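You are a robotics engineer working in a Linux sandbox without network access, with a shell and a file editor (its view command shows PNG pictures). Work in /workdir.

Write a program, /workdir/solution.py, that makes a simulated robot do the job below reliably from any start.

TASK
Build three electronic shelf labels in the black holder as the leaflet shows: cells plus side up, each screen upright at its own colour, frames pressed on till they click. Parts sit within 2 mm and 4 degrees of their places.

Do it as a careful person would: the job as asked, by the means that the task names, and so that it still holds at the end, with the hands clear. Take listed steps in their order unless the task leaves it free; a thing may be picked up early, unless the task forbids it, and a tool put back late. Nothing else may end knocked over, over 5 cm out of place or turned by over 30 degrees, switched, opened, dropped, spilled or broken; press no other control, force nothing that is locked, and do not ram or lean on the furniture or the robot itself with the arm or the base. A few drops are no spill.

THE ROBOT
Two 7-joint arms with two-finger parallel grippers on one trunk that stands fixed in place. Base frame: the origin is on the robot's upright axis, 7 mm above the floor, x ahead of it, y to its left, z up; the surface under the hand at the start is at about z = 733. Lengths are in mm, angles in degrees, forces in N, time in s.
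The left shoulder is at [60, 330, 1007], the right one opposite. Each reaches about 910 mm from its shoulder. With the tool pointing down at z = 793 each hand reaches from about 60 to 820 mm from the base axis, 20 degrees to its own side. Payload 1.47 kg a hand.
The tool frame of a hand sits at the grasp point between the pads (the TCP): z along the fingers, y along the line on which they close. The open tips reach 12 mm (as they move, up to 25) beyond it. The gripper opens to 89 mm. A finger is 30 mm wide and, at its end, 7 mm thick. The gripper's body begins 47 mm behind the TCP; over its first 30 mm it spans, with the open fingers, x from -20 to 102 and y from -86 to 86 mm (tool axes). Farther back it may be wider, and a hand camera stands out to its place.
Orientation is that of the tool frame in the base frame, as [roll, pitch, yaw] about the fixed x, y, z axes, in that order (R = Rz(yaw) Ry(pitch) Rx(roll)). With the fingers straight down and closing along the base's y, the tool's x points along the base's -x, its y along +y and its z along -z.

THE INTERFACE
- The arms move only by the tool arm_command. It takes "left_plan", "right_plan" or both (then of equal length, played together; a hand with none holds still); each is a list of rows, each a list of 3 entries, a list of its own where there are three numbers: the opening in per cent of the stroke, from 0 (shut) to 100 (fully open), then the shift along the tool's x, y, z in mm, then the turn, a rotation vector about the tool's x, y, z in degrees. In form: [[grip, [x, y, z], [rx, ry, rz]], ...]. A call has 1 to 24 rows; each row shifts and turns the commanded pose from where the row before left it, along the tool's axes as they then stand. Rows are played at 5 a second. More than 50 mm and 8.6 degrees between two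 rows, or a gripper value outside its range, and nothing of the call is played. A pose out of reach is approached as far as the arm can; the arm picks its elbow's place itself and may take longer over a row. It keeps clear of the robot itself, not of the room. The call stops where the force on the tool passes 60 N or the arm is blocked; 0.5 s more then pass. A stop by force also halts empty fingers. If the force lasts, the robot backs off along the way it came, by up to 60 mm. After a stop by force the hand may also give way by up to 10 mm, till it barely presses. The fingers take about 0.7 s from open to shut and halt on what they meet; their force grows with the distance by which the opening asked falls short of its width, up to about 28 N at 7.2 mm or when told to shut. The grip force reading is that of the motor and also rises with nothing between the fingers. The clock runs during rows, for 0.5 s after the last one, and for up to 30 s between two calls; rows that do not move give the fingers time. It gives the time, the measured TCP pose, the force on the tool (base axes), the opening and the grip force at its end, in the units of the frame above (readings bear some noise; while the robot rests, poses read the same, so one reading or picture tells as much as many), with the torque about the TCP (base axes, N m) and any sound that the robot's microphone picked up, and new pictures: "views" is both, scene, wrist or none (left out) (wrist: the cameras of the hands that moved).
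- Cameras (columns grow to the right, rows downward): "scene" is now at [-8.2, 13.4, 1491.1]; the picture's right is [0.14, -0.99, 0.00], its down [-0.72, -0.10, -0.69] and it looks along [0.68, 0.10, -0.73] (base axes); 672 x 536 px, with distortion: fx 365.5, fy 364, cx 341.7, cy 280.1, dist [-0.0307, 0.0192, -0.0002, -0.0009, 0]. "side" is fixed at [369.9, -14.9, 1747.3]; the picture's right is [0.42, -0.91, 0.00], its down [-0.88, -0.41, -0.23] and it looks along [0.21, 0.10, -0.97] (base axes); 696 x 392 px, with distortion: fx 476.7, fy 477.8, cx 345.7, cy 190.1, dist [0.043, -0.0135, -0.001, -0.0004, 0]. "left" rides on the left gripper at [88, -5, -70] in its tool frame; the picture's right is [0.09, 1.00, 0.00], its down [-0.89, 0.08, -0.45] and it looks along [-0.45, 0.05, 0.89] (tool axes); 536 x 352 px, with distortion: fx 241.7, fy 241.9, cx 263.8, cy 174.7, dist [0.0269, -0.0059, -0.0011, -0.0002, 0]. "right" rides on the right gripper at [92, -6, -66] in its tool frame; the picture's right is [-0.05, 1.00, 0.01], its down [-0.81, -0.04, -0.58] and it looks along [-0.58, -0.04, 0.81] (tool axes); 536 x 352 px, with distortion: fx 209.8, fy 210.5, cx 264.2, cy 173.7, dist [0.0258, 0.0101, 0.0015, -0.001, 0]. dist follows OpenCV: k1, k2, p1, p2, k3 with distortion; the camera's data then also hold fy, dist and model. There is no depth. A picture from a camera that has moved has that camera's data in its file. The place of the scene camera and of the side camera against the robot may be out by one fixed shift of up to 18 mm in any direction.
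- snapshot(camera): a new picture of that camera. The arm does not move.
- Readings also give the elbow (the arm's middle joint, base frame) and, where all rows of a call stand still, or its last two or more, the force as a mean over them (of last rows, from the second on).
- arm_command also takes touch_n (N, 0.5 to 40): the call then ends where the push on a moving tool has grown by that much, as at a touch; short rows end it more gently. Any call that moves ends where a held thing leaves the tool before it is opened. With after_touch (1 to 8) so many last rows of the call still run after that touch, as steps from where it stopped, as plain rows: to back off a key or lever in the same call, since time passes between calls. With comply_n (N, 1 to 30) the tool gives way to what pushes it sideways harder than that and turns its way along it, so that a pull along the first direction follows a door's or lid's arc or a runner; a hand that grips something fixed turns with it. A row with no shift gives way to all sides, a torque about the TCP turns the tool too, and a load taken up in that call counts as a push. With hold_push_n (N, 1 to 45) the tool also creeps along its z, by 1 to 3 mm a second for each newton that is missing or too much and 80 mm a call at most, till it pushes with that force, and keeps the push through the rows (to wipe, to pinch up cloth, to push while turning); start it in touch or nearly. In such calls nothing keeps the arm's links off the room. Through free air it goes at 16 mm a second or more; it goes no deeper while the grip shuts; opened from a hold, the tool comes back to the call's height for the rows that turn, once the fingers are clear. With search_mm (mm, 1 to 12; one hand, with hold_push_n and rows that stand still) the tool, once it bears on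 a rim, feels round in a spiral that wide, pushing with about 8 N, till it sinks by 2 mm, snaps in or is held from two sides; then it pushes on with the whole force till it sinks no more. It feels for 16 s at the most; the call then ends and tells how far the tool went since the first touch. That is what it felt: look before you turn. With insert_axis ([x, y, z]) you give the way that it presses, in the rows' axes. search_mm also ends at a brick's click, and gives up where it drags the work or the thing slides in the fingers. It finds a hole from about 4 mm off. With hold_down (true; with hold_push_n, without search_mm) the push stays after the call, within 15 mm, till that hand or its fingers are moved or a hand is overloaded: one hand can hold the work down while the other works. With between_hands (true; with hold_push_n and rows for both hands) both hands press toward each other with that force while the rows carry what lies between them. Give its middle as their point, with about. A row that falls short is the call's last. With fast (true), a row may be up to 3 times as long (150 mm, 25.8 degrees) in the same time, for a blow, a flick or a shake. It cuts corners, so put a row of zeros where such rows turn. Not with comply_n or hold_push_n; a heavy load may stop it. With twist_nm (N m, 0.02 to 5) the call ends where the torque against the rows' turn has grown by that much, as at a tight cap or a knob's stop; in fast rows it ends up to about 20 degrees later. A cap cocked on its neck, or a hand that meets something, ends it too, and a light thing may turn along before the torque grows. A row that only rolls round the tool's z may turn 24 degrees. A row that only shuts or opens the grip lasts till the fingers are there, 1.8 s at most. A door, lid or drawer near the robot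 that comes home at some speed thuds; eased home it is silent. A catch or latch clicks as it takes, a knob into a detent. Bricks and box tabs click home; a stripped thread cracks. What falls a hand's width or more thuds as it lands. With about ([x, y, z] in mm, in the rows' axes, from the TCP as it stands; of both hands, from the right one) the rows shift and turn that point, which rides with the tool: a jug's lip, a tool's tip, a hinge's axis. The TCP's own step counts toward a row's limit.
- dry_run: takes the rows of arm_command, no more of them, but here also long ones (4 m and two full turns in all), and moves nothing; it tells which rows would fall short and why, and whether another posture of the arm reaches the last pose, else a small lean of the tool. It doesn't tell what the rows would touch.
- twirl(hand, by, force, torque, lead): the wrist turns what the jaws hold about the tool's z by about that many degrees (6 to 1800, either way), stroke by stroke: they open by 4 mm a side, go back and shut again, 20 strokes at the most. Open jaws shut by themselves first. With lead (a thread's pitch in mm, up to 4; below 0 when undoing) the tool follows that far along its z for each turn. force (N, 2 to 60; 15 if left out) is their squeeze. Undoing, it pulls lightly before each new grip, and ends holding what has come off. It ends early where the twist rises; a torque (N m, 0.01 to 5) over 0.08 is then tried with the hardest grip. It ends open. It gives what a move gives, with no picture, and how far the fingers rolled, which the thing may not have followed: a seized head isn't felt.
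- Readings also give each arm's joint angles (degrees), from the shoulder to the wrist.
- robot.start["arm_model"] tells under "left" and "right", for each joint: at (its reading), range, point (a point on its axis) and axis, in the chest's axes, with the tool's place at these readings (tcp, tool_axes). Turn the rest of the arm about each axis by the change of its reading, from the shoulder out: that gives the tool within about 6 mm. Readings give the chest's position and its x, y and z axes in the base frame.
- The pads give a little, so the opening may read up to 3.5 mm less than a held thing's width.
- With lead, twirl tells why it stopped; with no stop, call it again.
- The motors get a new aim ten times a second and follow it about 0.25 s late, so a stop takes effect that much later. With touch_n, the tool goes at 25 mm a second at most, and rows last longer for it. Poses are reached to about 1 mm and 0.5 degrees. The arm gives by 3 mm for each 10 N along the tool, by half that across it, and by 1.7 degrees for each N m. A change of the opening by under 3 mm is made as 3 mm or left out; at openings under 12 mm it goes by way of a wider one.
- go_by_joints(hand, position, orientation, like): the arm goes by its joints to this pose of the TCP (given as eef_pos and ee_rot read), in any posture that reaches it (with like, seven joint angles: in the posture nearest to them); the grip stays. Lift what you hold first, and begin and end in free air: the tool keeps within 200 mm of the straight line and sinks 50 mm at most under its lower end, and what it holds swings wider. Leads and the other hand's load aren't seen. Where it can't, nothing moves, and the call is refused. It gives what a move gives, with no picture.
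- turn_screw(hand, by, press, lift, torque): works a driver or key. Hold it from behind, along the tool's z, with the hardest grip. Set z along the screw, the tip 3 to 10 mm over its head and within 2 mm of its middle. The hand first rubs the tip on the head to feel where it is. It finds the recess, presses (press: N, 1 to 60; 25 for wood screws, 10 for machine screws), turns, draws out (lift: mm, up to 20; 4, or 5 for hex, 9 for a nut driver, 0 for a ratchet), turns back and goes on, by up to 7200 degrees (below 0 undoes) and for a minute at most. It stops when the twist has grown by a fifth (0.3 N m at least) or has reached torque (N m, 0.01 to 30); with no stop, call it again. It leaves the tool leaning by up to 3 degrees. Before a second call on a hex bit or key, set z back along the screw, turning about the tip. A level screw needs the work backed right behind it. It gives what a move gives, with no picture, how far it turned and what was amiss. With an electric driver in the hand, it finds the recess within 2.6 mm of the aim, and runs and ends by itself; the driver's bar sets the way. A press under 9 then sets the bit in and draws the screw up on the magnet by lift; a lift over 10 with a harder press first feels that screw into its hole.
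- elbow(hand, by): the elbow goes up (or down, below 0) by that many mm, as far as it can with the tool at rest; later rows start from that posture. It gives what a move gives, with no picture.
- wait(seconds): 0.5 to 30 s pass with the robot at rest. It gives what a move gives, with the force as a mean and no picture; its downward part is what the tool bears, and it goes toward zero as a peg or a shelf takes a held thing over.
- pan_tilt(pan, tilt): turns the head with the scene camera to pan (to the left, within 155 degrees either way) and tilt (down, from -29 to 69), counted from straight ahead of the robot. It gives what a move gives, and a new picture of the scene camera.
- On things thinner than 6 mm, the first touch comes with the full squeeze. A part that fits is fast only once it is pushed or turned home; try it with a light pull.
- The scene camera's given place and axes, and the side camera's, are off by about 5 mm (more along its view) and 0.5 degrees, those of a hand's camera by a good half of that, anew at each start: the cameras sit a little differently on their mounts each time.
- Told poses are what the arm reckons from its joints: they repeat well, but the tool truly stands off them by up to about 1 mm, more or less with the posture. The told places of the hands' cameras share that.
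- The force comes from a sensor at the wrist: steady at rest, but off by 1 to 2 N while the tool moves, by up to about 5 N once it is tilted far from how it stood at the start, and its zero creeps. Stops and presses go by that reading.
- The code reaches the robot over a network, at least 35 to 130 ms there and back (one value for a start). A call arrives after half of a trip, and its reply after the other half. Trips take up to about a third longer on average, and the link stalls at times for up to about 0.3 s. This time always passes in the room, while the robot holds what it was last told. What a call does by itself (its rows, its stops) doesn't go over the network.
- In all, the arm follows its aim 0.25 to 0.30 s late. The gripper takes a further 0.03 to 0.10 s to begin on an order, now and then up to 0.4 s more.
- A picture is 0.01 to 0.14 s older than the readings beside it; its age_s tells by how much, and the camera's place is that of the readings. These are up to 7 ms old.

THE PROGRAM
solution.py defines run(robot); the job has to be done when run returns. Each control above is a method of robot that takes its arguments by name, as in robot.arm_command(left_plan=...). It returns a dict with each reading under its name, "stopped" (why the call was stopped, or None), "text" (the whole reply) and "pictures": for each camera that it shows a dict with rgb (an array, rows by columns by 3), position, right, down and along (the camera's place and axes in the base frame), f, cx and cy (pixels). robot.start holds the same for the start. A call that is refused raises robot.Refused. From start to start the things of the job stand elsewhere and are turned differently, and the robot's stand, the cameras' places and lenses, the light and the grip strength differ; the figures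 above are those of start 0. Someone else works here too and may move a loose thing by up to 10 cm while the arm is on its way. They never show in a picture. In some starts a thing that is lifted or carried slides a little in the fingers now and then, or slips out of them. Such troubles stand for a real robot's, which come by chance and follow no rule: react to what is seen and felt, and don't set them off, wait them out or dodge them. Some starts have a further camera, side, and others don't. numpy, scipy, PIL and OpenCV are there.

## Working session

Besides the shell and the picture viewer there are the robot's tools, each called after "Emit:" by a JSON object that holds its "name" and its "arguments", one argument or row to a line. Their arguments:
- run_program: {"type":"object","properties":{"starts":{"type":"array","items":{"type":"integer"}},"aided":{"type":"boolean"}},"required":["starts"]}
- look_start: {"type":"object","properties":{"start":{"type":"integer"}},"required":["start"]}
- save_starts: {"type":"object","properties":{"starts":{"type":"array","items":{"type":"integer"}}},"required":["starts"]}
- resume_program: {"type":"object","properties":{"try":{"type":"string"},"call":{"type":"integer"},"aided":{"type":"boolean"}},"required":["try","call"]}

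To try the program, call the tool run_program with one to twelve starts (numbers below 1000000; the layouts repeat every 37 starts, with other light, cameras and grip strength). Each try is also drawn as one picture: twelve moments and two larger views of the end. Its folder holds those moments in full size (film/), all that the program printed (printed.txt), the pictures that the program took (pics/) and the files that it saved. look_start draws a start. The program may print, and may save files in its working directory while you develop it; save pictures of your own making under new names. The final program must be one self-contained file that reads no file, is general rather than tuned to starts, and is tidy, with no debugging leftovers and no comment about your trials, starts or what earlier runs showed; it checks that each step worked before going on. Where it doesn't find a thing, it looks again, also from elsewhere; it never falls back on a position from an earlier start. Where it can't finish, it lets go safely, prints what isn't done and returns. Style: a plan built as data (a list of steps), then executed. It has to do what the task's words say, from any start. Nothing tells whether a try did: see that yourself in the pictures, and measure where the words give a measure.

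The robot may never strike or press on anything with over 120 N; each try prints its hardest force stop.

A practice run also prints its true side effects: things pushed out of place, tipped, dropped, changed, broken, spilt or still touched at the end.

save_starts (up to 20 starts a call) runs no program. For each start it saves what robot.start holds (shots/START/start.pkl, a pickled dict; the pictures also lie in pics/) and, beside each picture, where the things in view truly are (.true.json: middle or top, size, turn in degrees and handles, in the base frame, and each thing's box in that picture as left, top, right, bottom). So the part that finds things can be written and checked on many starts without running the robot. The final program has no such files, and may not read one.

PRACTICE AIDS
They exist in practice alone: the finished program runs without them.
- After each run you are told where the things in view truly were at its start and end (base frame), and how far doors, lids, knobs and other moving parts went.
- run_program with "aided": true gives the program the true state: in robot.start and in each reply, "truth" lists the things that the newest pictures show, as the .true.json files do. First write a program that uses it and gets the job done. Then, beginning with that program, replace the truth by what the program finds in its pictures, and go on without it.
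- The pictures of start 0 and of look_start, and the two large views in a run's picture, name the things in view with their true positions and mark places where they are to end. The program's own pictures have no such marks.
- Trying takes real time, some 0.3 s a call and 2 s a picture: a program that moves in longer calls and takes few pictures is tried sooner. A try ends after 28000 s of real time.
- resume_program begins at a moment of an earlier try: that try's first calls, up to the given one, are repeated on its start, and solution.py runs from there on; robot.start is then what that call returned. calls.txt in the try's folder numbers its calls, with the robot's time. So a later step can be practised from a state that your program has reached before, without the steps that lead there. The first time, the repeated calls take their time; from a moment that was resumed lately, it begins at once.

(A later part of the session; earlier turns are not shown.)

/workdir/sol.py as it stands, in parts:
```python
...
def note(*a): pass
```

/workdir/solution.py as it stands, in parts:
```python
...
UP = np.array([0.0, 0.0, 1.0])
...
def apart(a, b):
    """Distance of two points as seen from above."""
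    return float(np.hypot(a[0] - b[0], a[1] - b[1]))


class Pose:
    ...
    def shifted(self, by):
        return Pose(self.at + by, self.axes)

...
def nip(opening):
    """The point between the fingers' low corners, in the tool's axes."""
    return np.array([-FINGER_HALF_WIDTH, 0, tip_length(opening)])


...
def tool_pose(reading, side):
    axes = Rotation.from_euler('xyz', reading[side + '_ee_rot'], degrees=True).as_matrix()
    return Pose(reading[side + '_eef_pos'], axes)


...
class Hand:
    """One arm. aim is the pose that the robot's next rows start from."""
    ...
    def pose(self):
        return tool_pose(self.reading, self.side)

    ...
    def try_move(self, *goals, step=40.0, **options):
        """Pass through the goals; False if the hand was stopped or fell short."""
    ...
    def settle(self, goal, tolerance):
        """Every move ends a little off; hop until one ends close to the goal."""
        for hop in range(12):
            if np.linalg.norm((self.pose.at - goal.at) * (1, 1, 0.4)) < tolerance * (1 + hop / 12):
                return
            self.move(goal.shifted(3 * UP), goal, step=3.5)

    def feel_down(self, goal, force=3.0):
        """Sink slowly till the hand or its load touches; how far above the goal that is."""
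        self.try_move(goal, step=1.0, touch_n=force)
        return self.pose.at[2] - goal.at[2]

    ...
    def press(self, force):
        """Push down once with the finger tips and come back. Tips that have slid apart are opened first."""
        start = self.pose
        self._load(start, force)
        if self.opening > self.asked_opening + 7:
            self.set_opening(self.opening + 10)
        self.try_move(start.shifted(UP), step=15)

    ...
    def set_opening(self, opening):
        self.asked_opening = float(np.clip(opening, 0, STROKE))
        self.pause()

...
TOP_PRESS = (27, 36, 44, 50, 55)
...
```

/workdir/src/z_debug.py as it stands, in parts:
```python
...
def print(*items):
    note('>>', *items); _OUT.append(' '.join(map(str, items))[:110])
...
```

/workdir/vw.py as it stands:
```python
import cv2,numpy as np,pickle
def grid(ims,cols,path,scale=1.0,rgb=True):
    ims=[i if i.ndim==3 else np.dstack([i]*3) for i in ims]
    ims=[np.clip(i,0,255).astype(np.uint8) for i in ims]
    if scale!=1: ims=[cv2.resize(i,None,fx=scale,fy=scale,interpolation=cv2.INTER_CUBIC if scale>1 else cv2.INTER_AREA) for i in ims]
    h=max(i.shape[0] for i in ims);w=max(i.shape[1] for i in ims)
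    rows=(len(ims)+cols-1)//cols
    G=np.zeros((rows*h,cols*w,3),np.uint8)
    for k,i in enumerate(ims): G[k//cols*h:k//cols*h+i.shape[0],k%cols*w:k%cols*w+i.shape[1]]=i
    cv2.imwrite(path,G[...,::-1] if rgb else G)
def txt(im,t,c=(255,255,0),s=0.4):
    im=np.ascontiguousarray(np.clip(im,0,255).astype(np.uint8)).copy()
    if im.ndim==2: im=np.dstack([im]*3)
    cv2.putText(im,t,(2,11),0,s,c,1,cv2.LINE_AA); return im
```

View /tmp/c470.png

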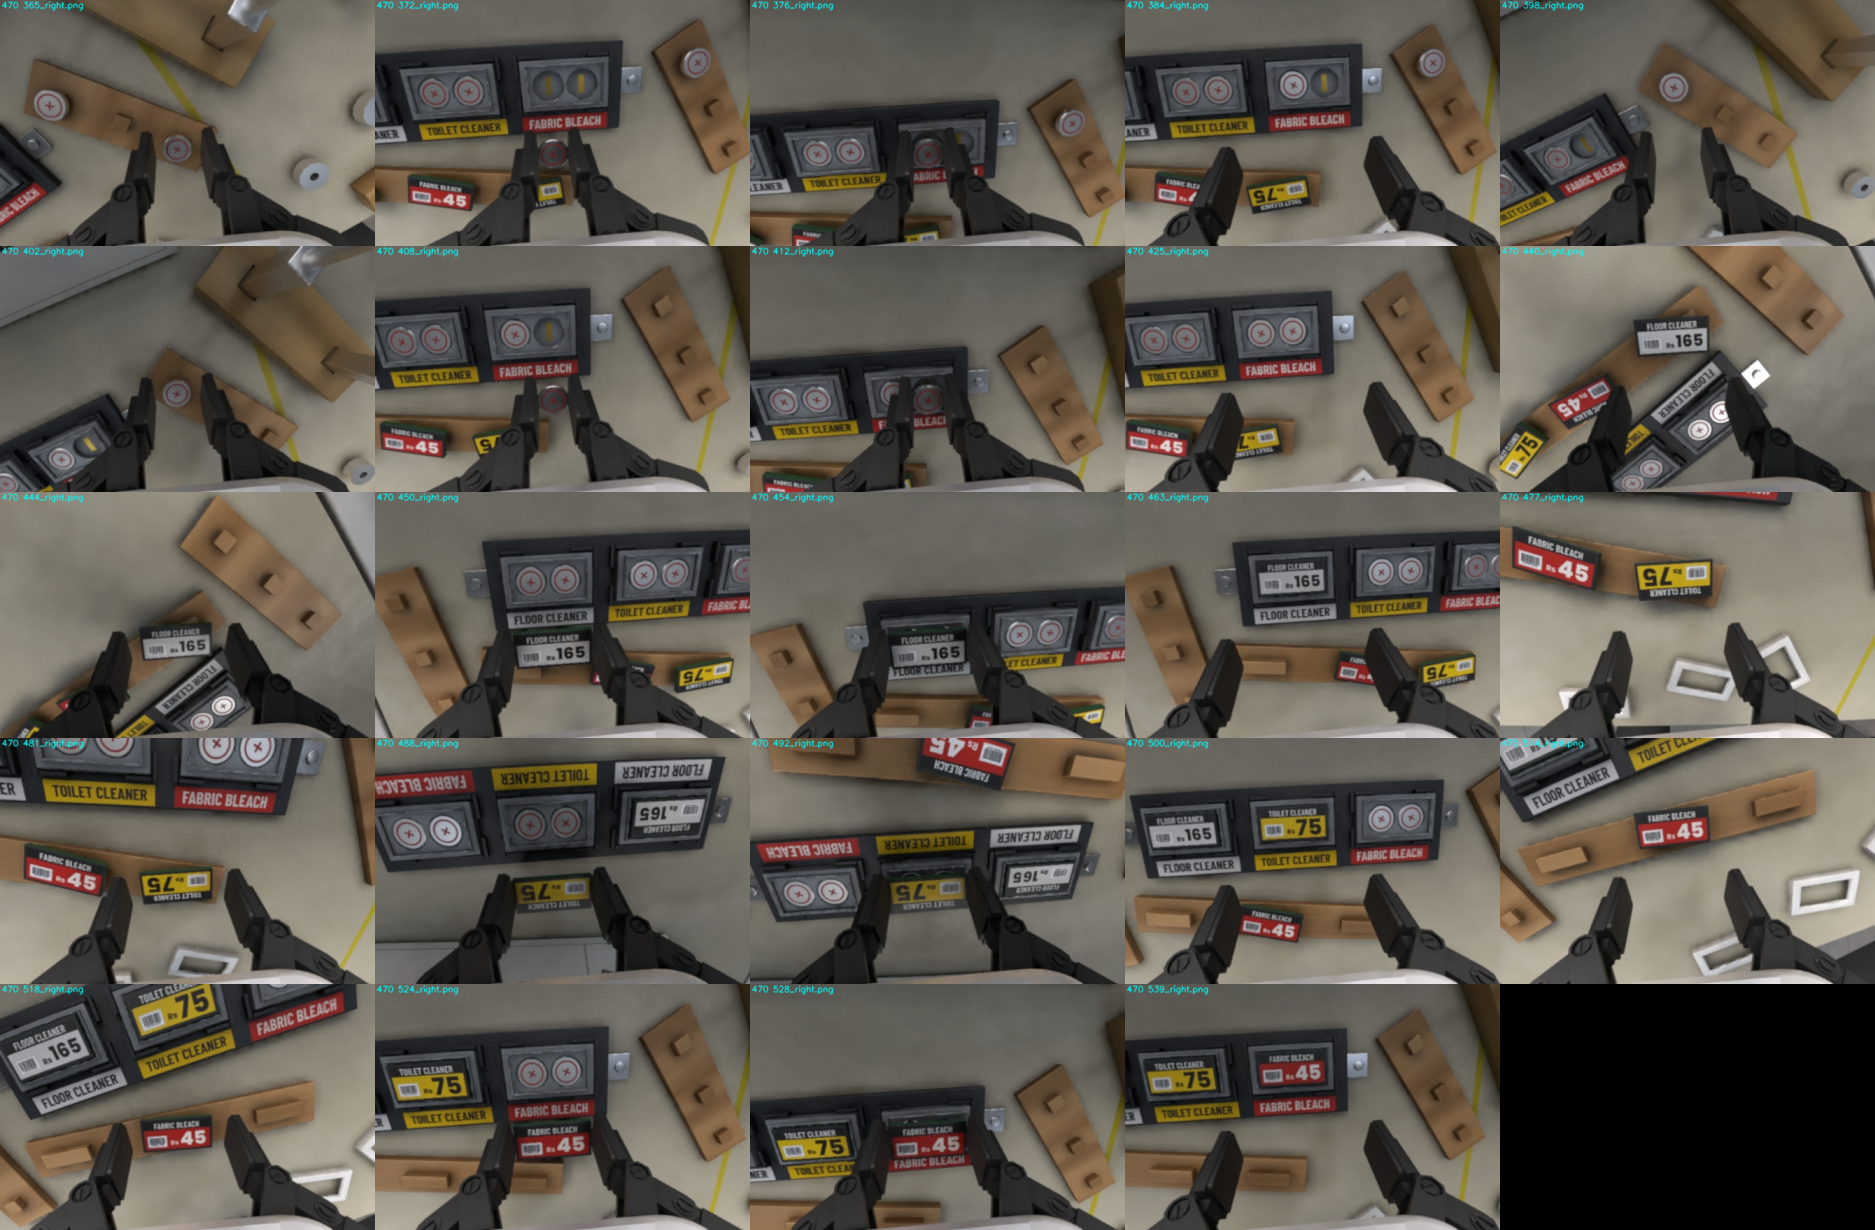

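View /tmp/c494.png

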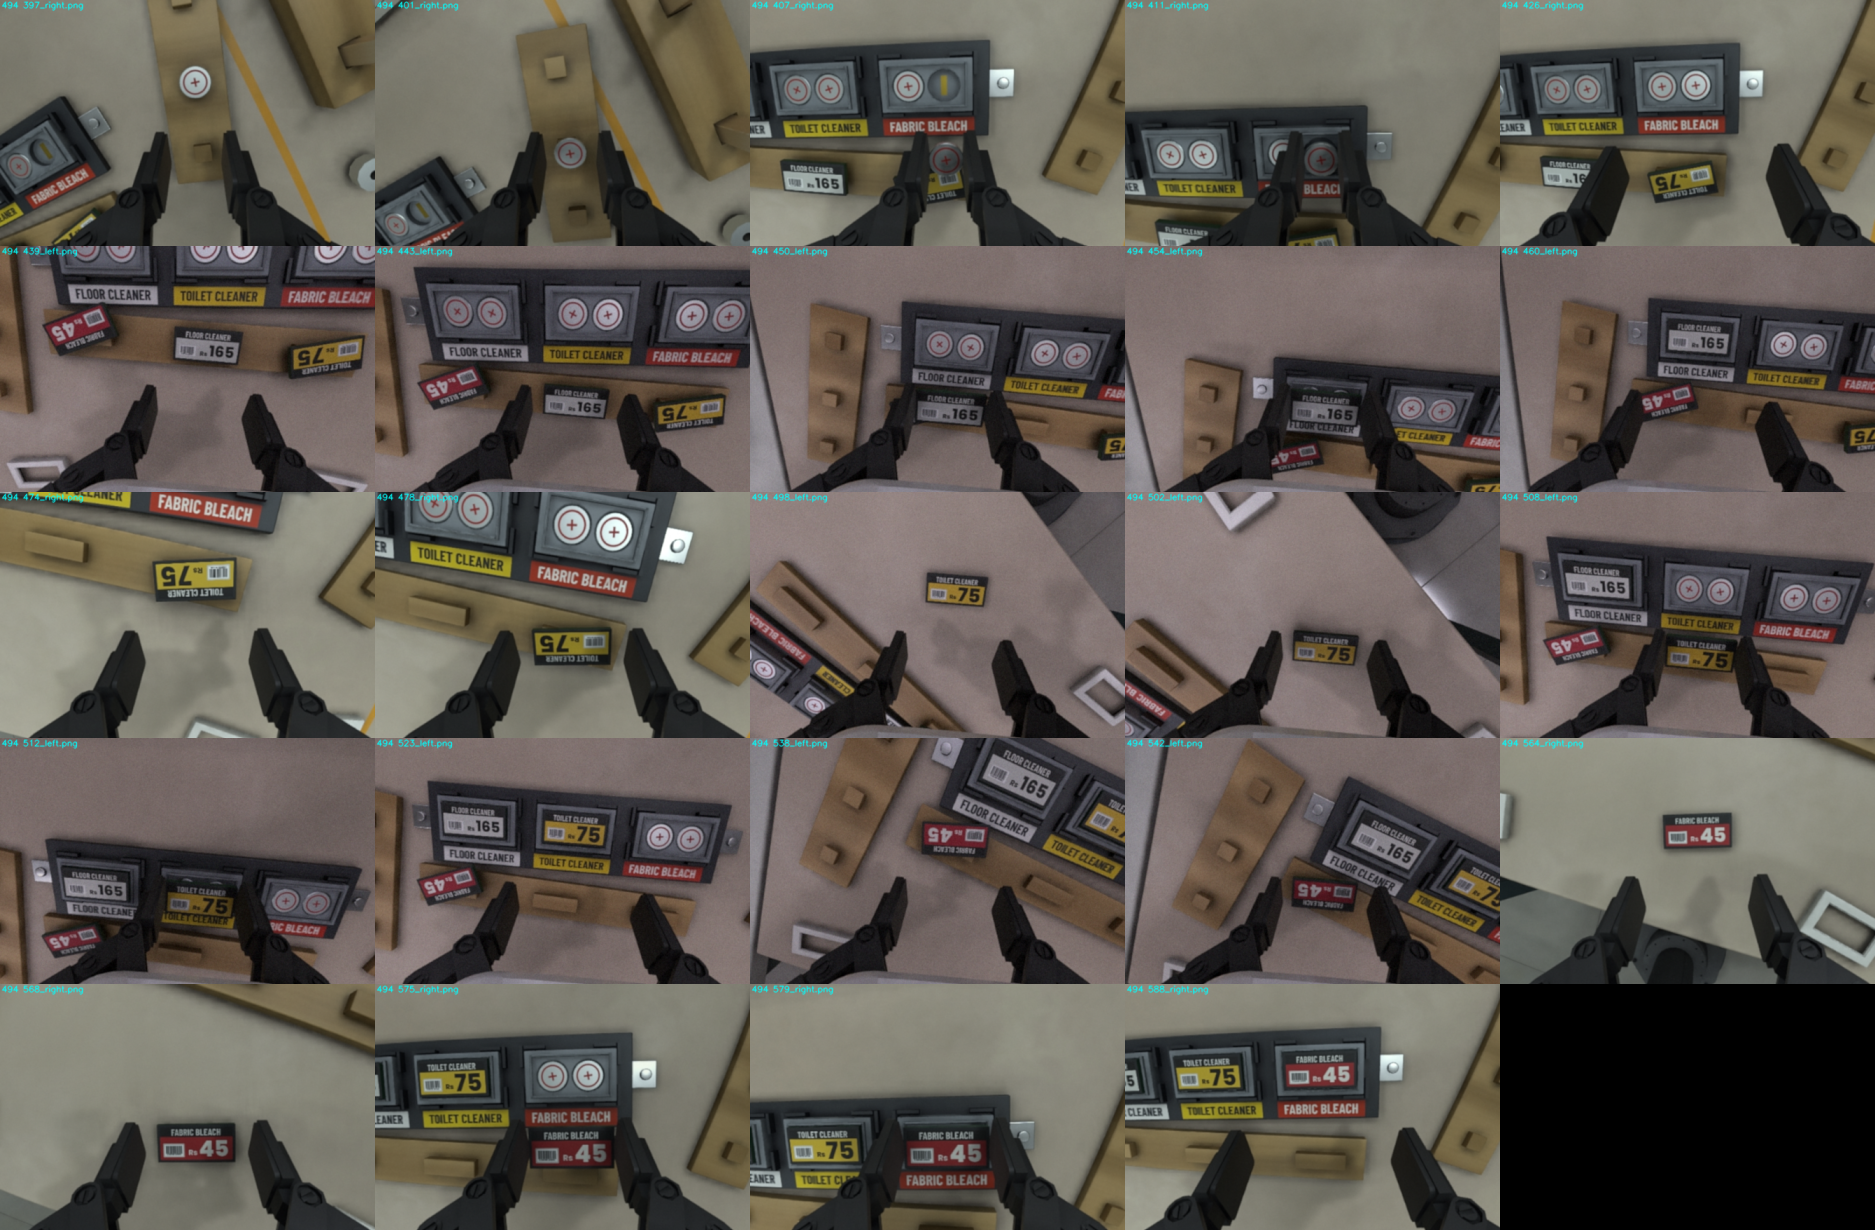

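```bash
cd /workdir && ls runs/051_start421/pics/*.png | tail -28 | head -10; sed -n 555,652p runs/051_start421/calls.txt | awk '{printf "%s:%.1f%s ", $1, $2-p, ($4=="arm_command"?"":"["$4"]"); p=$2}'; echo; python3 - <<'E'
import cv2,glob,json,numpy as np
from vw import *
d='runs/051_start421'
fs=sorted(glob.glob(d+'/pics/*.png'),key=lambda f:int(f.split('/')[-1].split('_')[0]))
sel=fs[-25:-22]+fs[-5:-1]
grid([txt(cv2.resize(cv2.imread(f)[60:310,150:420],None,fx=1.7,fy=1.7,interpolation=cv2.INTER_CUBIC),f.split('/')[-1]) for f in sel],3,'/tmp/f421.png',rgb=False)
print(open(sel[0].replace('.png','.json')).read()[:600])
E
cat src/z_debug.py | head -80
```

```text
runs/051_start421/pics/593_right.png
runs/051_start421/pics/597_right.png
runs/051_start421/pics/606_right.png
runs/051_start421/pics/610_right.png
runs/051_start421/pics/624_right.png
runs/051_start421/pics/629_right.png
runs/051_start421/pics/635_right.png
runs/051_start421/pics/639_right.png
runs/051_start421/pics/645_right.png
runs/051_start421/pics/649_right.png
555:736.2 556:0.2[snapshot] 557:1.4 558:1.0 559:0.9 560:0.2[snapshot] 561:1.1 562:1.1 563:1.1 564:1.0 565:2.9 566:1.0 567:0.8 568:0.9 569:1.0 570:1.2 571:1.2 572:1.8 573:0.9 574:0.1[snapshot] 575:3.5 576:0.1[dry_run] 577:5.2 578:0.8 579:0.1[snapshot] 580:6.4 581:0.1[dry_run] 582:3.9 583:0.8 584:0.1[snapshot] 585:1.2 586:2.0 587:0.8 588:0.4[snapshot] 589:2.2 590:1.7 591:2.1 592:3.9 593:0.9 594:0.1[snapshot] 595:1.5 596:1.0 597:0.8 598:0.1[snapshot] 599:1.1 600:1.1 601:3.2 602:0.8 603:0.8 604:0.9 605:0.8 606:1.0 607:1.2 608:1.3 609:1.3 610:0.8 611:0.1[snapshot] 612:3.6 613:3.5[go_by_joints] 614:0.1[dry_run] 615:4.0 616:1.1 617:1.0 618:1.0 619:3.0 620:1.0 621:1.1 622:1.2 623:1.0 624:1.4 625:1.0 626:1.1 627:3.0 628:1.9 629:1.3 630:1.2 631:1.0 632:4.1 633:3.7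 634:0.8 635:0.1[snapshot] 636:4.1 637:0.1[dry_run] 638:4.2 639:1.0 640:1.1 641:2.7 642:1.6 643:1.5 644:1.4 645:1.0 646:1.3 647:1.0 648:3.0 649:1.5 650:1.0 651:1.2 652:1.0 
{"position": [612.4, -482.6, 883.9], "right": [-0.5309, -0.8459, -0.0511], "down": [-0.8281, 0.505, 0.2435], "along": [-0.1801, 0.1716, -0.9685], "f": 234.0, "cx": 267.3, "cy": 176.4, "fy": 234.0, "dist": [-0.0267, 0.0034, 0.0009, 0.0028, 0], "model": "radial", "age_s": 0.039}


# ---- development overlay
import pickle, sys, builtins, traceback
np.set_printoptions(precision=2, suppress=True, linewidth=250, legacy='1.25')
_LOG, _VIEWS, _OUT = open('log.txt', 'w'), [], []
def note(*items):
    builtins.print(*['%.2f' % i if isinstance(i, float) else i for i in items], file=_LOG, flush=True)
def print(*items):
    note('>>', *items); _OUT.append(' '.join(map(str, items))[:110])
def _ctx(hand):
    c={'side':hand.side,'holder':hand.holder,'opening':hand.opening};f=sys._getframe(2)
    while f:
        L=f.f_locals
        if isinstance(L.get('seat'),Seat): c.setdefault('seat',tuple(L['seat']))
        if isinstance(L.get('leg'),Leg) and 'grip' not in c: c.update(grip=L['leg'].grip,start=L['leg'].start,end=L['leg'].end)
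        if isinstance(L.get('self'),Bench):
            c['scale']=L['self'].scale
            if L['self'].held: c['grip']=L['self'].held.grip
        f=f.f_back
    return c
_look = Hand.look
def _logged_look(self):
    view = _look(self)
    note('  [view %d]' % len(_VIEWS), sys._getframe(1).f_code.co_name, self.reading['time_s'])
    view.ctx={k:(x.at.tolist(),x.axes.tolist()) if isinstance(x,Pose) else x for k,x in _ctx(self).items()}
    _VIEWS.append((sys._getframe(1).f_code.co_name, {k: (x.astype(np.uint8) if k in ('rgb', 'clear') else (x.at, x.axes) if isinstance(x, Pose) else x) for k, x in view.__dict__.items()}))
    return view
Hand.look = _logged_look
_check = Builder.check
def _logged_check(self, view, seat, hand):
    r = _check(self, view, seat, hand)
    if 'truth' in hand.robot.start and sys._getframe(1).f_code.co_name != 'x':
        T = hand.robot.snapshot(camera=hand.side).get('truth') or []
        c = self.seat_pose(Seat('shell', seat.bay, 0))
        note('     T', *['%s%s t%s' % (t['name'].split()[-1][:2], (self.holder.inverse()(t['centre']) - (seat.bay * BAY_PITCH * self.scale, 0, 0)).round(1), t.get('tilt')) for t in T if 'centre' in t and apart(t['centre'], c.at) < 25 and t['name'].split()[-1] in SHAPES])
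    return r
Builder.check = _logged_check
_run = run
def run(robot):
    try:
        _run(robot)
    except Exception:
        note(traceback.format_exc()); _OUT.append('CRASH ' + traceback.format_exc()[-300:])
    finally:
        pickle.dump(_VIEWS, open('views.pkl', 'wb'))
        builtins.print('\n'.join(_OUT[-8:]))
```

View /tmp/f421.png

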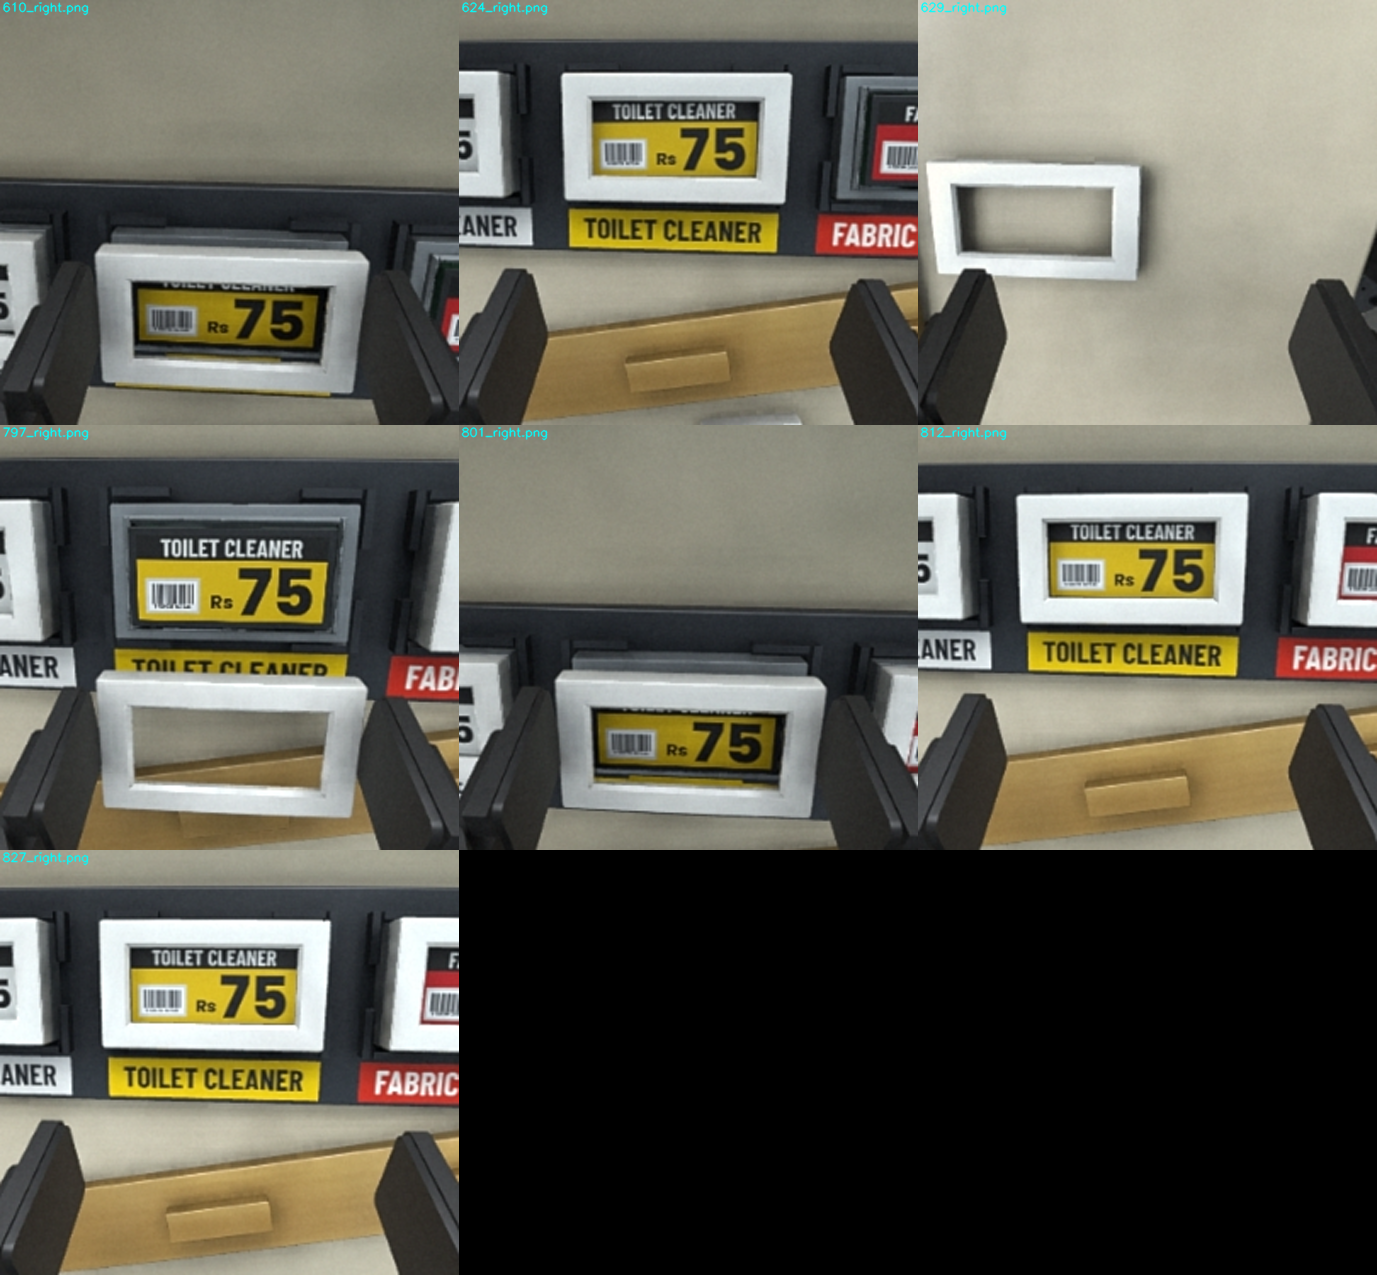

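```bash
cd /workdir && cat mk.sh; echo ----; cat mkexp.py | head -60; echo ----; cat inj.py | head -70; grep -n "note(" src/c_*.py src/g_*.py | cut -c1-220
```

```text
cat src/[a-k]_*.py > sol.py
cat sol.py src/z_debug.py > solution.py
printf '\n\ndef note(*a): pass\n' >> sol.py
cat src/[a-k]_*.py | grep -v '#D$' > final.py
----
"usage: mkexp.py RUN file.py : solution.py = program + state of RUN + experiment(builder)"
import sys,re,os,pickle,numpy as np
run,f=sys.argv[1:3]
os.system('sh mk.sh')
log=open(f'runs/{run}/log.txt').read()
num=lambda t:[float(x) for x in t.split()]
cal={}
for m in re.finditer(r'^cal (\w+) \d+ touch \S+ \[(.*?)\] \[(.*?)\] (\S+) (\S+)',log,re.M):
    cal[m[1]]=(num(m[2]),num(m[3]),float(m[4]),float(m[5])/100)
src=open('solution.py').read()
src+=f'''
CAL={cal}
def restore(robot):
    st=robot.start
    st.setdefault('chest position',[0,0,1007.1]);st.setdefault('chest axes',np.eye(3).tolist())
    st['arm_model']={{s:{{'point':[[60,y,0]]}} for s,y in(('left',330),('right',-330))}}
    st['pictures']={{s:{{'position':tool_pose(st,s)((90,-5,-68))}} for s in('left','right')}}
    b=Builder(robot)
    for h in b.hands:
        if h.side in CAL: h.holder=Pose(CAL[h.side][1],spin(CAL[h.side][2]));h.mount=np.array(CAL[h.side][0]);b.ready.append(h)
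    c=list(CAL.values())
    b.holder=Pose(np.mean([x[1] for x in c],0),spin(np.mean([x[2] for x in c])));b.scale=np.mean([x[3] for x in c])
    b.colours={{-1:'white',0:'yellow',1:'red'}}
    return b
'''+open(f).read()+'''
def _run(robot): experiment(restore(robot))
'''
open('solution.py','w').write(src)
----
"inj.py RUN [n]: compact story of injected drops that needed > n attempts"
import sys,re
L=open(f'runs/{sys.argv[1]}/log.txt').read().split('\n');N=int(sys.argv[2]) if len(sys.argv)>2 else 2;W=int(sys.argv[3]) if len(sys.argv)>3 else 700
S=[];v=''
for l in L:
    l=re.sub(' +',' ',l).strip().replace('[ ','[').replace('.0,',',').replace("'', ",'').replace(', ',',')
    if l.startswith('[view'): v=l.split()[1][:-1]
    if l.startswith('INJECT'): S.append([l[7:]])
    elif not S: continue
    elif l.startswith('>>') and 'injected' not in l: S[-1].append('>>'+l.split(': ',1)[1].replace('the ','')[:22].replace('fingers did not catch ','!'))
    elif l.startswith('LOST'): S[-1].append('v%s LOST'%v+re.sub(r'\[.*?\]','',l[7:],count=1))
    elif ' seen ' in l and '[]' not in l: S[-1].append('v%s '%v+l)
    elif l.startswith('leg') and 'lean 68' not in l: m=re.search(r'lean (\d+).*twist (\S+)\.\d+ \[(\S+) (\S+)',l);S[-1].append('%s%s@%d,%d'%(l[4],m[1],float(m[3]),float(m[4])))
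    elif l.startswith('confirm'): t=l.split();S[-1].append('v%s c%s h%.0f t%.0f'%(v,t[1],float(t[-2]),float(t[-1])))
    elif l.startswith('grip'): t=l.split();S[-1].append('grip%s d%s'%(t[1],t[-1]))
    elif l.startswith(('SEATED','NOT SEATED','DRAW','TAMP')): S[-1].append('v%s '%v*('NOT' in l)+(l[:3] if 'TAMP' not in l else 'T'+l[l.index('['):]))
    elif l.startswith(('met','DISLODGE')): S[-1].append(l[:22])
    elif 'Error' in l: S[-1].append(l)
for s in S:
    if sum(x.startswith('>>') for x in s)>=N: print(' '.join(s)[:W]);print()
src/g_job.py:40:        note('  leg', leg.hand.side, 'cost', leg.cost, 'lean', 180 - leg.grip.tilt, 'twist', leg.hand.twist(take), leg.start.at, leg.end.at)  #D
src/g_job.py:59:        note('  confirm', far.quality, leg.start.inverse()(far.pose.at), 'h', far.pose.at[2] - self.holder.at[2], far.pose.tilt)  #D
src/g_job.py:69:            note('  near', near.quality, far.pose.inverse()(near.pose.at))  #D
src/g_job.py:106:            note('  met', pose.inverse()(hand.pose(nip(leg.width)))[2])  #D
src/g_job.py:109:        note('  grip', hand.opening - leg.width, hand.force, 'depth', pose.at[2] - hand.pose(nip(leg.width))[2])  #D
src/g_job.py:125:        note('  DISLODGE', shift)  #D
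src/g_job.py:149:        note('  in hand', fits[best].quality, changes[best].at, turn_vector(changes[best].axes))  #D
src/g_job.py:176:        note('  down', hand.pose.at - put.at, hand.force)  #D
src/g_job.py:217:            note('  LOST at', place, [(*p.pose.at.round(), p.colour or '', round(p.quality, 2)) for p in self.loose[leg.shape.name]])  #D
src/g_job.py:328:            note('  holder', found.quality, self.seat_pose(seat, hand.holder).inverse()(pose.at), 'shell', shell.quality, bay.inverse()(shell.pose.at), shell.pose.yaw - bay.yaw)  #D
src/g_job.py:344:        note('  SEATED' if seated else '  NOT SEATED', seat.kind, found.quality, off.at, turn_vector(off.axes))  #D
src/g_job.py:379:            note('  DRAW', off)  #D
src/g_job.py:387:        note('  TAMP', seat.kind, hand.side, 180 - tool.tilt, np.array(gaps))  #D
src/g_job.py:469:        note('  top', hand.side, opening, 180 - tool.tilt)  #D
src/g_job.py:477:                note('  top gap', hand.pose.at[2] - tool.at[2])  #D
```

```bash
cd /workdir && grep -n "note(" src/[d-f]_*.py | cut -c1-200 | head; sh mk.sh && cat >> solution.py <<'E'

def _run(robot):
    st=robot.start
    st.setdefault('chest position',[0,0,1007.1]);st.setdefault('chest axes',np.eye(3).tolist())
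    st['arm_model']={s:{'point':[[60,y,0]]} for s,y in(('left',330),('right',-330))}
    st['pictures']={s:{'position':tool_pose(st,s)((90,-5,-68))} for s in('left','right')}
    h=Hand(robot,'right')
    _play=Hand._play
    def truth(tag):
        r=robot.snapshot(camera='right'); T=r.get('truth') or []
        T+=robot.snapshot(camera='scene').get('truth') or []
        n=h.pose(nip(h.opening))
        note(tag,'nip',n,'tool y',h.pose.axes[:,1],'lean',180-h.pose.tilt)
        seen=set()
        for t in T:
            if 'centre' in t and apart(t['centre'],n)<30 and t['name'] not in seen:
                seen.add(t['name']); note('    ',t['name'],t['centre'],t.get('tilt'),t.get('turn'),t.get('size'))
    def play(self,rows,**o):
        r=_play(self,rows,**o)
        note('   call',len(rows),'open',self.opening,'asked',self.asked_opening,'ff',self.reading['right_finger_force'],'F',self.force,'M',self.reading['right_moment'],'nip',self.pose(nip(self.opening)),self.reading.get('heard'),self.reading['stopped'])
        return r
    Hand._play=play
    note('start',h.opening,h.force,st['right_joint angles'])
    truth('start')
    opening=h.opening
    tool=h.pose.shifted(-9*UP)
    for force in TOP_PRESS:
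        note('FORCE',force)
        h.set_opening(opening)
        h.settle(tool.shifted(9*UP),0.5)
        h.feel_down(tool.shifted(-4*UP),2)
        h.press(force)
        h.set_opening(opening+22)
        h.try_move(tool.shifted(12*UP),step=6)
        truth('after')
        if h.clicks: break
E
```

```text
src/d_hand.py:100:            if self.reading.get('heard') or (self.reading['stopped'] and 'was asked' not in self.reading['stopped']): note('    !', self.reading.get('heard') or '', self.reading['sto
src/d_hand.py:108:        if self.side + ' hand would fall short' in reply: note('    dry', reply[self.side + ' hand would fall short'][:150])  #D
src/d_hand.py:120:        if share == 1: note('    off', miss, skew, self.reading[self.side + '_joint angles'])  #D
src/d_hand.py:160:            note('      bear', force, self.pose.at - start.at, self.force, self.opening)  #D
src/d_hand.py:164:        note('      eased', self.pose.at - start.at, self.force, self.opening)  #D
src/d_hand.py:170:        note('      press', force, self.pose.at - start.at, self.force, self.opening, self.reading[self.side + '_joint angles'][4:])  #D
src/f_bench.py:73:                note('holder', self.holder.at, self.holder.yaw, self.scale, [s.support for _, s in sightings])  #D
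src/f_bench.py:99:        note('colours', self.colours)  #D
src/f_bench.py:107:        note('cal', side, len(sightings), 'touch', hand.pose.at[2] - touch.at[2], hand.mount, holder.at, holder.yaw, scale * 100)  #D
src/f_bench.py:138:            note(kind, 'seen', [(*p.pose.at[:2].round(), p.colour or '', round(p.quality, 2)) for p in self.loose[kind]])  #D
```

Emit:
{"name": "resume_program", "arguments": {
  "try": "051_start421",
  "call": 640,
  "aided": true
}}

```text
start 421: the program ran to its end; ended at 882 s after 19 calls; force stops 0; side effects: the hand isn't clear of el frame; picture: runs/052_start421/film.png
truly, at the start (base frame, mm): label back shell middle [497.0, -144.0, 747.0], turned -140.0 degrees; coin cell middle [576.0, -213.0, 758.0], turned -113.0 degrees; coin cell middle [354.0, -593.0, 758.0], turned 62.0 degrees; white price screen middle [469.0, -400.0, 758.0], turned 63.0 degrees; label back shell middle [450.0, -263.0, 747.0], turned -101.0 degrees; coin cell middle [639.0, -226.0, 758.0], turned 67.0 degrees; coin cell middle [404.0, -631.0, 758.0], turned 30.0 degrees; yellow price screen middle [501.0, -308.0, 758.0], turned -108.0 degrees; label back shell middle [361.0, -325.0, 747.0], turned -103.0 degrees; coin cell middle [696.0, -236.0, 758.0], turned 112.0 degrees; coin cell middle [448.0, -665.0, 758.0], turned 84.0 degrees; red price screen middle [427.0, -495.0, 758.0], turned -113.0 degrees; label front frame middle [339.0, -407.0, 745.0], turned -25.0 degrees; label front frame middle [270.0, -468.0, 745.0], turned -68.0 degrees; label front frame middle [238.0, -571.0, 745.0], turned -61.0 degrees; green header board middle [96.0, -711.0, 782.0], turned -113.0 degrees
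truly, at the end (base frame, mm): label back shell middle [608.0, -366.0, 755.0], turned -123.0 degrees; coin cell middle [490.0, -550.0, 756.0], turned -143.0 degrees; coin cell middle [617.0, -353.0, 756.0], turned 88.0 degrees; white price screen middle [608.0, -366.0, 761.0], turned -122.0 degrees; label back shell middle [499.0, -537.0, 755.0], turned -123.0 degrees; coin cell middle [600.0, -379.0, 756.0], turned 40.0 degrees; coin cell middle [545.0, -464.0, 756.0], turned 57.0 degrees; yellow price screen middle [554.0, -451.0, 761.0], turned -122.0 degrees; label back shell middle [554.0, -451.0, 755.0], turned -123.0 degrees; coin cell middle [562.0, -438.0, 756.0], turned 84.0 degrees; coin cell middle [507.0, -524.0, 756.0], turned 104.0 degrees; red price screen middle [498.0, -537.0, 761.0], turned -123.0 degrees; label front frame middle [499.0, -537.0, 764.0], turned -123.0 degrees; label front frame middle [554.0, -451.0, 763.0], turned 57.0 degrees; label front frame middle [608.0, -366.0, 763.0], turned -123.0 degrees; screen board middle [467.0, -401.0, 748.0], turned -112.0 degrees
```

```bash
cd /workdir && cp final.py solution.py; cat runs/052_start421/log.txt | sed 's/  */ /g' | cut -c1-210
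```

```text
start 61.70 [-0.2 -0.1 0. ] [-121.4, -63.4, 122.6, 152.2, 9.9, -49.3, 61.9]
start nip [ 553.21 -451.06 776.45] tool y [-0.54 -0.84 -0. ] lean 62.10
 coin cell [544.0, -465.0, 756.0] 0 None [26.0, 26.0, 5.0]
 yellow price screen [553.0, -451.0, 761.0] 0 None [65.0, 32.0, 5.0]
 label back shell [553.0, -452.0, 755.0] 0 None [80.0, 45.0, 13.0]
 label front frame [553.0, -452.0, 764.0] 0 None [80.0, 45.0, 9.0]
FORCE 27
 call 2 open 61.70 asked 61.70 ff 0.10 F [-0.1 -0.1 -0.1] M [0.0, 0.0, -0.02] nip [ 553.06 -450.97 776.43] None None
 call 14 open 61.70 asked 61.70 ff 0.10 F [-0.1 0.1 0.6] M [-0.01, -0.01, -0.02] nip [ 552.87 -451.06 768.43] None stopped in row 12 (right hand): the force on the tool changed by as much as was asked; the comm
 call 2 open 62.40 asked 61.70 ff 2.50 F [ 5.1 -0.7 24. ] M [-0.26, -0.31, 0.03] nip [ 551.94 -451.35 768.14] None None
 press 27 [-1.1 -0.3 -0.5] [ 5.1 -0.7 24. ] 62.40 [11.8, -50.6, 63.1]
 call 2 open 61.70 asked 61.70 ff 0.10 F [-0.1 0. -0.2] M [-0.01, 0.0, -0.02] nip [ 552.52 -451.57 769.31] None None
 call 2 open 83.50 asked 83.70 ff 0.10 F [-0.2 0. -0.1] M [-0.01, -0.01, -0.03] nip [ 548.62 -447.74 772.5 ] None None
 call 2 open 83.50 asked 83.70 ff 0.20 F [-0.2 0.1 -0.1] M [-0.02, -0.01, -0.04] nip [ 548.22 -448.04 782.5 ] None None
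after nip [ 548.22 -448.04 782.5 ] tool y [-0.54 -0.84 -0. ] lean 61.90
 coin cell [544.0, -465.0, 756.0] 0 None [26.0, 26.0, 5.0]
 yellow price screen [553.0, -451.0, 761.0] 0 None [65.0, 32.0, 5.0]
 label back shell [552.0, -451.0, 755.0] 0 None [80.0, 45.0, 13.0]
 label front frame [552.0, -451.0, 764.0] 0 None [80.0, 45.0, 9.0]
FORCE 36
 call 2 open 61.70 asked 61.70 ff 0.10 F [-0.3 0.2 -0.1] M [-0.02, -0.01, -0.04] nip [ 553.03 -451.15 779.51] None None
 call 2 open 61.70 asked 61.70 ff 0.00 F [-0.1 0.1 0. ] M [-0.01, 0.0, -0.04] nip [ 553.13 -451.25 776.21] None None
 call 13 open 61.70 asked 61.70 ff 0.00 F [-0.2 0.2 0.7] M [-0.02, 0.0, -0.02] nip [ 553.32 -450.87 768.71] None stopped in row 10 (right hand): the force on the tool changed by as much as was asked; the comman
 ! snap None 878.40
 call 2 open 62.40 asked 61.70 ff 9.20 F [ 3.8 0. 32.9] M [-0.24, -0.21, -0.06] nip [ 552.57 -450.42 767.25] snap None
 press 36 [-1. 0.4 -1.7] [ 3.8 0. 32.9] 62.40 [11.9, -50.3, 63.5]
 ! stopped in row 2 (right hand): the held thing left the tool; the commanded pose is now the measured one 879.50
 call 2 open 61.70 asked 61.70 ff 0.10 F [-0.3 -0.1 0. ] M [-0.01, -0.01, -0.02] nip [ 553.43 -451.62 769.97] None stopped in row 2 (right hand): the held thing left the tool; the commanded pose is now the meas
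 call 2 open 84.50 asked 83.70 ff 0.10 F [-0.2 0.1 -0.2] M [-0.02, -0.01, -0.04] nip [ 548.3 -448.2 772.89] None None
 call 2 open 84.50 asked 83.70 ff 0.10 F [-0.1 0.1 -0.2] M [-0.03, -0.02, -0.04] nip [ 548.61 -447.78 782.79] None None
after nip [ 548.61 -447.78 782.79] tool y [-0.54 -0.84 -0. ] lean 62.10
 coin cell [545.0, -464.0, 756.0] 0 None [26.0, 26.0, 5.0]
 yellow price screen [554.0, -451.0, 761.0] 0 None [65.0, 32.0, 5.0]
 label back shell [554.0, -451.0, 755.0] 0 None [80.0, 45.0, 13.0]
 label front frame [554.0, -451.0, 763.0] 0 None [80.0, 45.0, 9.0]
```

```bash
cd /workdir && cat > probe.py <<'E'
import numpy as np
def run(robot):
    st=robot.start
    f=open('log.txt','w')
    print({k:st.get(k) for k in ('time_s','right_eef_pos','right_ee_rot','right_opening','right_finger_force','right_wrist_force','right_moment','heard','stopped')},file=f)
    T=(robot.snapshot(camera='right').get('truth') or [])+(robot.snapshot(camera='scene').get('truth') or [])
    for t in T:
        if 'centre' in t and np.hypot(t['centre'][0]-553,t['centre'][1]+451)<40 and 'cell' not in t['name']: print(t['name'],t['centre'],t.get('tilt'),file=f)
    f.close()
E
cp probe.py solution.py
```

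```text
(no output)
```

Emit:
{"name": "resume_program", "arguments": {
  "try": "051_start421",
  "call": 656,
  "aided": true
}}

```text
start 421: the program ran to its end; ended at 889 s after 2 calls; force stops 0; side effects: el screen yellow is still touched; el shell is still touched; picture: runs/053_start421/film.png
truly, at the start (base frame, mm): label back shell middle [497.0, -144.0, 747.0], turned -140.0 degrees; coin cell middle [576.0, -213.0, 758.0], turned -113.0 degrees; coin cell middle [354.0, -593.0, 758.0], turned 62.0 degrees; white price screen middle [469.0, -400.0, 758.0], turned 63.0 degrees; label back shell middle [450.0, -263.0, 747.0], turned -101.0 degrees; coin cell middle [639.0, -226.0, 758.0], turned 67.0 degrees; coin cell middle [404.0, -631.0, 758.0], turned 30.0 degrees; yellow price screen middle [501.0, -308.0, 758.0], turned -108.0 degrees; label back shell middle [361.0, -325.0, 747.0], turned -103.0 degrees; coin cell middle [696.0, -236.0, 758.0], turned 112.0 degrees; coin cell middle [448.0, -665.0, 758.0], turned 84.0 degrees; red price screen middle [427.0, -495.0, 758.0], turned -113.0 degrees; label front frame middle [339.0, -407.0, 745.0], turned -25.0 degrees; label front frame middle [270.0, -468.0, 745.0], turned -68.0 degrees; label front frame middle [238.0, -571.0, 745.0], turned -61.0 degrees; green header board middle [96.0, -711.0, 782.0], turned -113.0 degrees
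truly, at the end (base frame, mm): label back shell middle [608.0, -366.0, 755.0], turned -123.0 degrees; white price screen middle [608.0, -366.0, 761.0], turned -122.0 degrees; label back shell middle [498.0, -538.0, 755.0], turned -123.0 degrees; yellow price screen middle [552.0, -452.0, 761.0], turned -123.0 degrees; label back shell middle [552.0, -452.0, 755.0], turned -123.0 degrees; red price screen middle [498.0, -537.0, 761.0], turned -123.0 degrees; label front frame middle [498.0, -538.0, 764.0], turned -123.0 degrees; label front frame middle [539.0, -465.0, 766.0], turned 57.0 degrees; label front frame middle [608.0, -366.0, 763.0], turned -123.0 degrees; screen board middle [467.0, -401.0, 748.0], turned -112.0 degrees; cell board middle [401.0, -627.0, 748.0], turned -124.0 degrees; cell board middle [637.0, -223.0, 748.0], turned -101.0 degrees; shelf label leaflet middle [719.0, -625.0, 864.0], turned -115.0 degrees; thumb nut middle [275.0, -641.0, 747.0], turned -179.0 degrees; sign post middle [441.0, -769.0, 817.0], turned -106.0 degrees; post block middle [401.0, -757.0, 751.0], turned -16.0 degrees
```

```bash
cd /workdir; cat runs/053_start421/log.txt
```

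```text
{'time_s': 888.3, 'right_eef_pos': [541.5, -445.4, 783.6], 'right_ee_rot': [-179.7, -63.0, -33.0], 'right_opening': 64.4, 'right_finger_force': 18.1, 'right_wrist_force': [8.4, -2.0, 35.0], 'right_moment': [-0.32, -0.45, 0.07], 'heard': None, 'stopped': None}
yellow price screen [552.0, -452.0, 761.0] 0
label back shell [552.0, -452.0, 755.0] 0
label front frame [539.0, -465.0, 766.0] 11
yellow price screen [552.0, -452.0, 761.0] 0
label back shell [552.0, -452.0, 755.0] 0
label front frame [539.0, -465.0, 766.0] 11
```

Emit:
{"name": "resume_program", "arguments": {
  "try": "051_start421",
  "call": 649,
  "aided": true
}}

```text
start 421: the program ran to its end; ended at 878 s after 2 calls; force stops 0; side effects: el frame is still touched; picture: runs/054_start421/film.png
truly, at the start (base frame, mm): label back shell middle [497.0, -144.0, 747.0], turned -140.0 degrees; coin cell middle [576.0, -213.0, 758.0], turned -113.0 degrees; coin cell middle [354.0, -593.0, 758.0], turned 62.0 degrees; white price screen middle [469.0, -400.0, 758.0], turned 63.0 degrees; label back shell middle [450.0, -263.0, 747.0], turned -101.0 degrees; coin cell middle [639.0, -226.0, 758.0], turned 67.0 degrees; coin cell middle [404.0, -631.0, 758.0], turned 30.0 degrees; yellow price screen middle [501.0, -308.0, 758.0], turned -108.0 degrees; label back shell middle [361.0, -325.0, 747.0], turned -103.0 degrees; coin cell middle [696.0, -236.0, 758.0], turned 112.0 degrees; coin cell middle [448.0, -665.0, 758.0], turned 84.0 degrees; red price screen middle [427.0, -495.0, 758.0], turned -113.0 degrees; label front frame middle [339.0, -407.0, 745.0], turned -25.0 degrees; label front frame middle [270.0, -468.0, 745.0], turned -68.0 degrees; label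 front frame middle [238.0, -571.0, 745.0], turned -61.0 degrees; green header board middle [96.0, -711.0, 782.0], turned -113.0 degrees
truly, at the end (base frame, mm): label back shell middle [608.0, -366.0, 755.0], turned -123.0 degrees; white price screen middle [608.0, -366.0, 761.0], turned -122.0 degrees; label back shell middle [499.0, -537.0, 755.0], turned -123.0 degrees; yellow price screen middle [552.0, -451.0, 761.0], turned -122.0 degrees; label back shell middle [552.0, -452.0, 755.0], turned -123.0 degrees; red price screen middle [498.0, -537.0, 761.0], turned -123.0 degrees; label front frame middle [499.0, -537.0, 764.0], turned -123.0 degrees; label front frame middle [552.0, -452.0, 764.0], turned 58.0 degrees; label front frame middle [608.0, -366.0, 763.0], turned -123.0 degrees; screen board middle [467.0, -401.0, 748.0], turned -112.0 degrees; cell board middle [401.0, -627.0, 748.0], turned -124.0 degrees; cell board middle [637.0, -223.0, 748.0], turned -101.0 degrees; shelf label leaflet middle [719.0, -625.0, 864.0], turned -115.0 degrees; thumb nut middle [275.0, -641.0, 747.0], turned -179.0 degrees; sign post middle [441.0, -769.0, 817.0], turned -106.0 degrees; post block middle [401.0, -757.0, 751.0], turned -16.0 degrees
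```

Emit:
{"name": "resume_program", "arguments": {
  "try": "051_start421",
  "call": 642,
  "aided": true
}}

```text
start 421: the program ran to its end; ended at 868 s after 2 calls; force stops 0; side effects: el frame is still touched; picture: runs/055_start421/film.png
truly, at the start (base frame, mm): label back shell middle [497.0, -144.0, 747.0], turned -140.0 degrees; coin cell middle [576.0, -213.0, 758.0], turned -113.0 degrees; coin cell middle [354.0, -593.0, 758.0], turned 62.0 degrees; white price screen middle [469.0, -400.0, 758.0], turned 63.0 degrees; label back shell middle [450.0, -263.0, 747.0], turned -101.0 degrees; coin cell middle [639.0, -226.0, 758.0], turned 67.0 degrees; coin cell middle [404.0, -631.0, 758.0], turned 30.0 degrees; yellow price screen middle [501.0, -308.0, 758.0], turned -108.0 degrees; label back shell middle [361.0, -325.0, 747.0], turned -103.0 degrees; coin cell middle [696.0, -236.0, 758.0], turned 112.0 degrees; coin cell middle [448.0, -665.0, 758.0], turned 84.0 degrees; red price screen middle [427.0, -495.0, 758.0], turned -113.0 degrees; label front frame middle [339.0, -407.0, 745.0], turned -25.0 degrees; label front frame middle [270.0, -468.0, 745.0], turned -68.0 degrees; label front frame middle [238.0, -571.0, 745.0], turned -61.0 degrees; green header board middle [96.0, -711.0, 782.0], turned -113.0 degrees
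truly, at the end (base frame, mm): label back shell middle [608.0, -366.0, 755.0], turned -123.0 degrees; white price screen middle [608.0, -366.0, 761.0], turned -122.0 degrees; label back shell middle [499.0, -537.0, 755.0], turned -123.0 degrees; yellow price screen middle [552.0, -451.0, 761.0], turned -122.0 degrees; label back shell middle [552.0, -452.0, 755.0], turned -123.0 degrees; red price screen middle [498.0, -537.0, 761.0], turned -123.0 degrees; label front frame middle [499.0, -537.0, 764.0], turned -123.0 degrees; label front frame middle [552.0, -452.0, 764.0], turned 57.0 degrees; label front frame middle [608.0, -366.0, 763.0], turned -123.0 degrees; screen board middle [467.0, -401.0, 748.0], turned -112.0 degrees; cell board middle [401.0, -627.0, 748.0], turned -124.0 degrees; cell board middle [637.0, -223.0, 748.0], turned -101.0 degrees; shelf label leaflet middle [719.0, -625.0, 864.0], turned -115.0 degrees; thumb nut middle [275.0, -641.0, 747.0], turned -179.0 degrees; sign post middle [441.0, -769.0, 817.0], turned -106.0 degrees; post block middle [401.0, -757.0, 751.0], turned -16.0 degrees
```

```bash
cd /workdir; for r in 054 055; do head -4 runs/${r}_start421/log.txt; done
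```

```text
{'time_s': 877.8, 'right_eef_pos': [541.8, -445.3, 790.1], 'right_ee_rot': [-179.0, -62.9, -33.2], 'right_opening': 65.7, 'right_finger_force': 2.1, 'right_wrist_force': [6.1, -1.1, 30.5], 'right_moment': [-0.05, -0.53, 0.12], 'heard': None, 'stopped': None}
yellow price screen [552.0, -451.0, 761.0] 0
label front frame [552.0, -452.0, 764.0] 0
yellow price screen [552.0, -451.0, 761.0] 0
{'time_s': 867.1, 'right_eef_pos': [542.8, -444.7, 790.5], 'right_ee_rot': [-179.0, -62.4, -33.8], 'right_opening': 64.4, 'right_finger_force': 1.7, 'right_wrist_force': [4.2, -0.3, 24.1], 'right_moment': [-0.07, -0.37, 0.08], 'heard': None, 'stopped': None}
yellow price screen [552.0, -451.0, 761.0] 0
label back shell [552.0, -452.0, 755.0] 0
label front frame [552.0, -452.0, 764.0] 0
```

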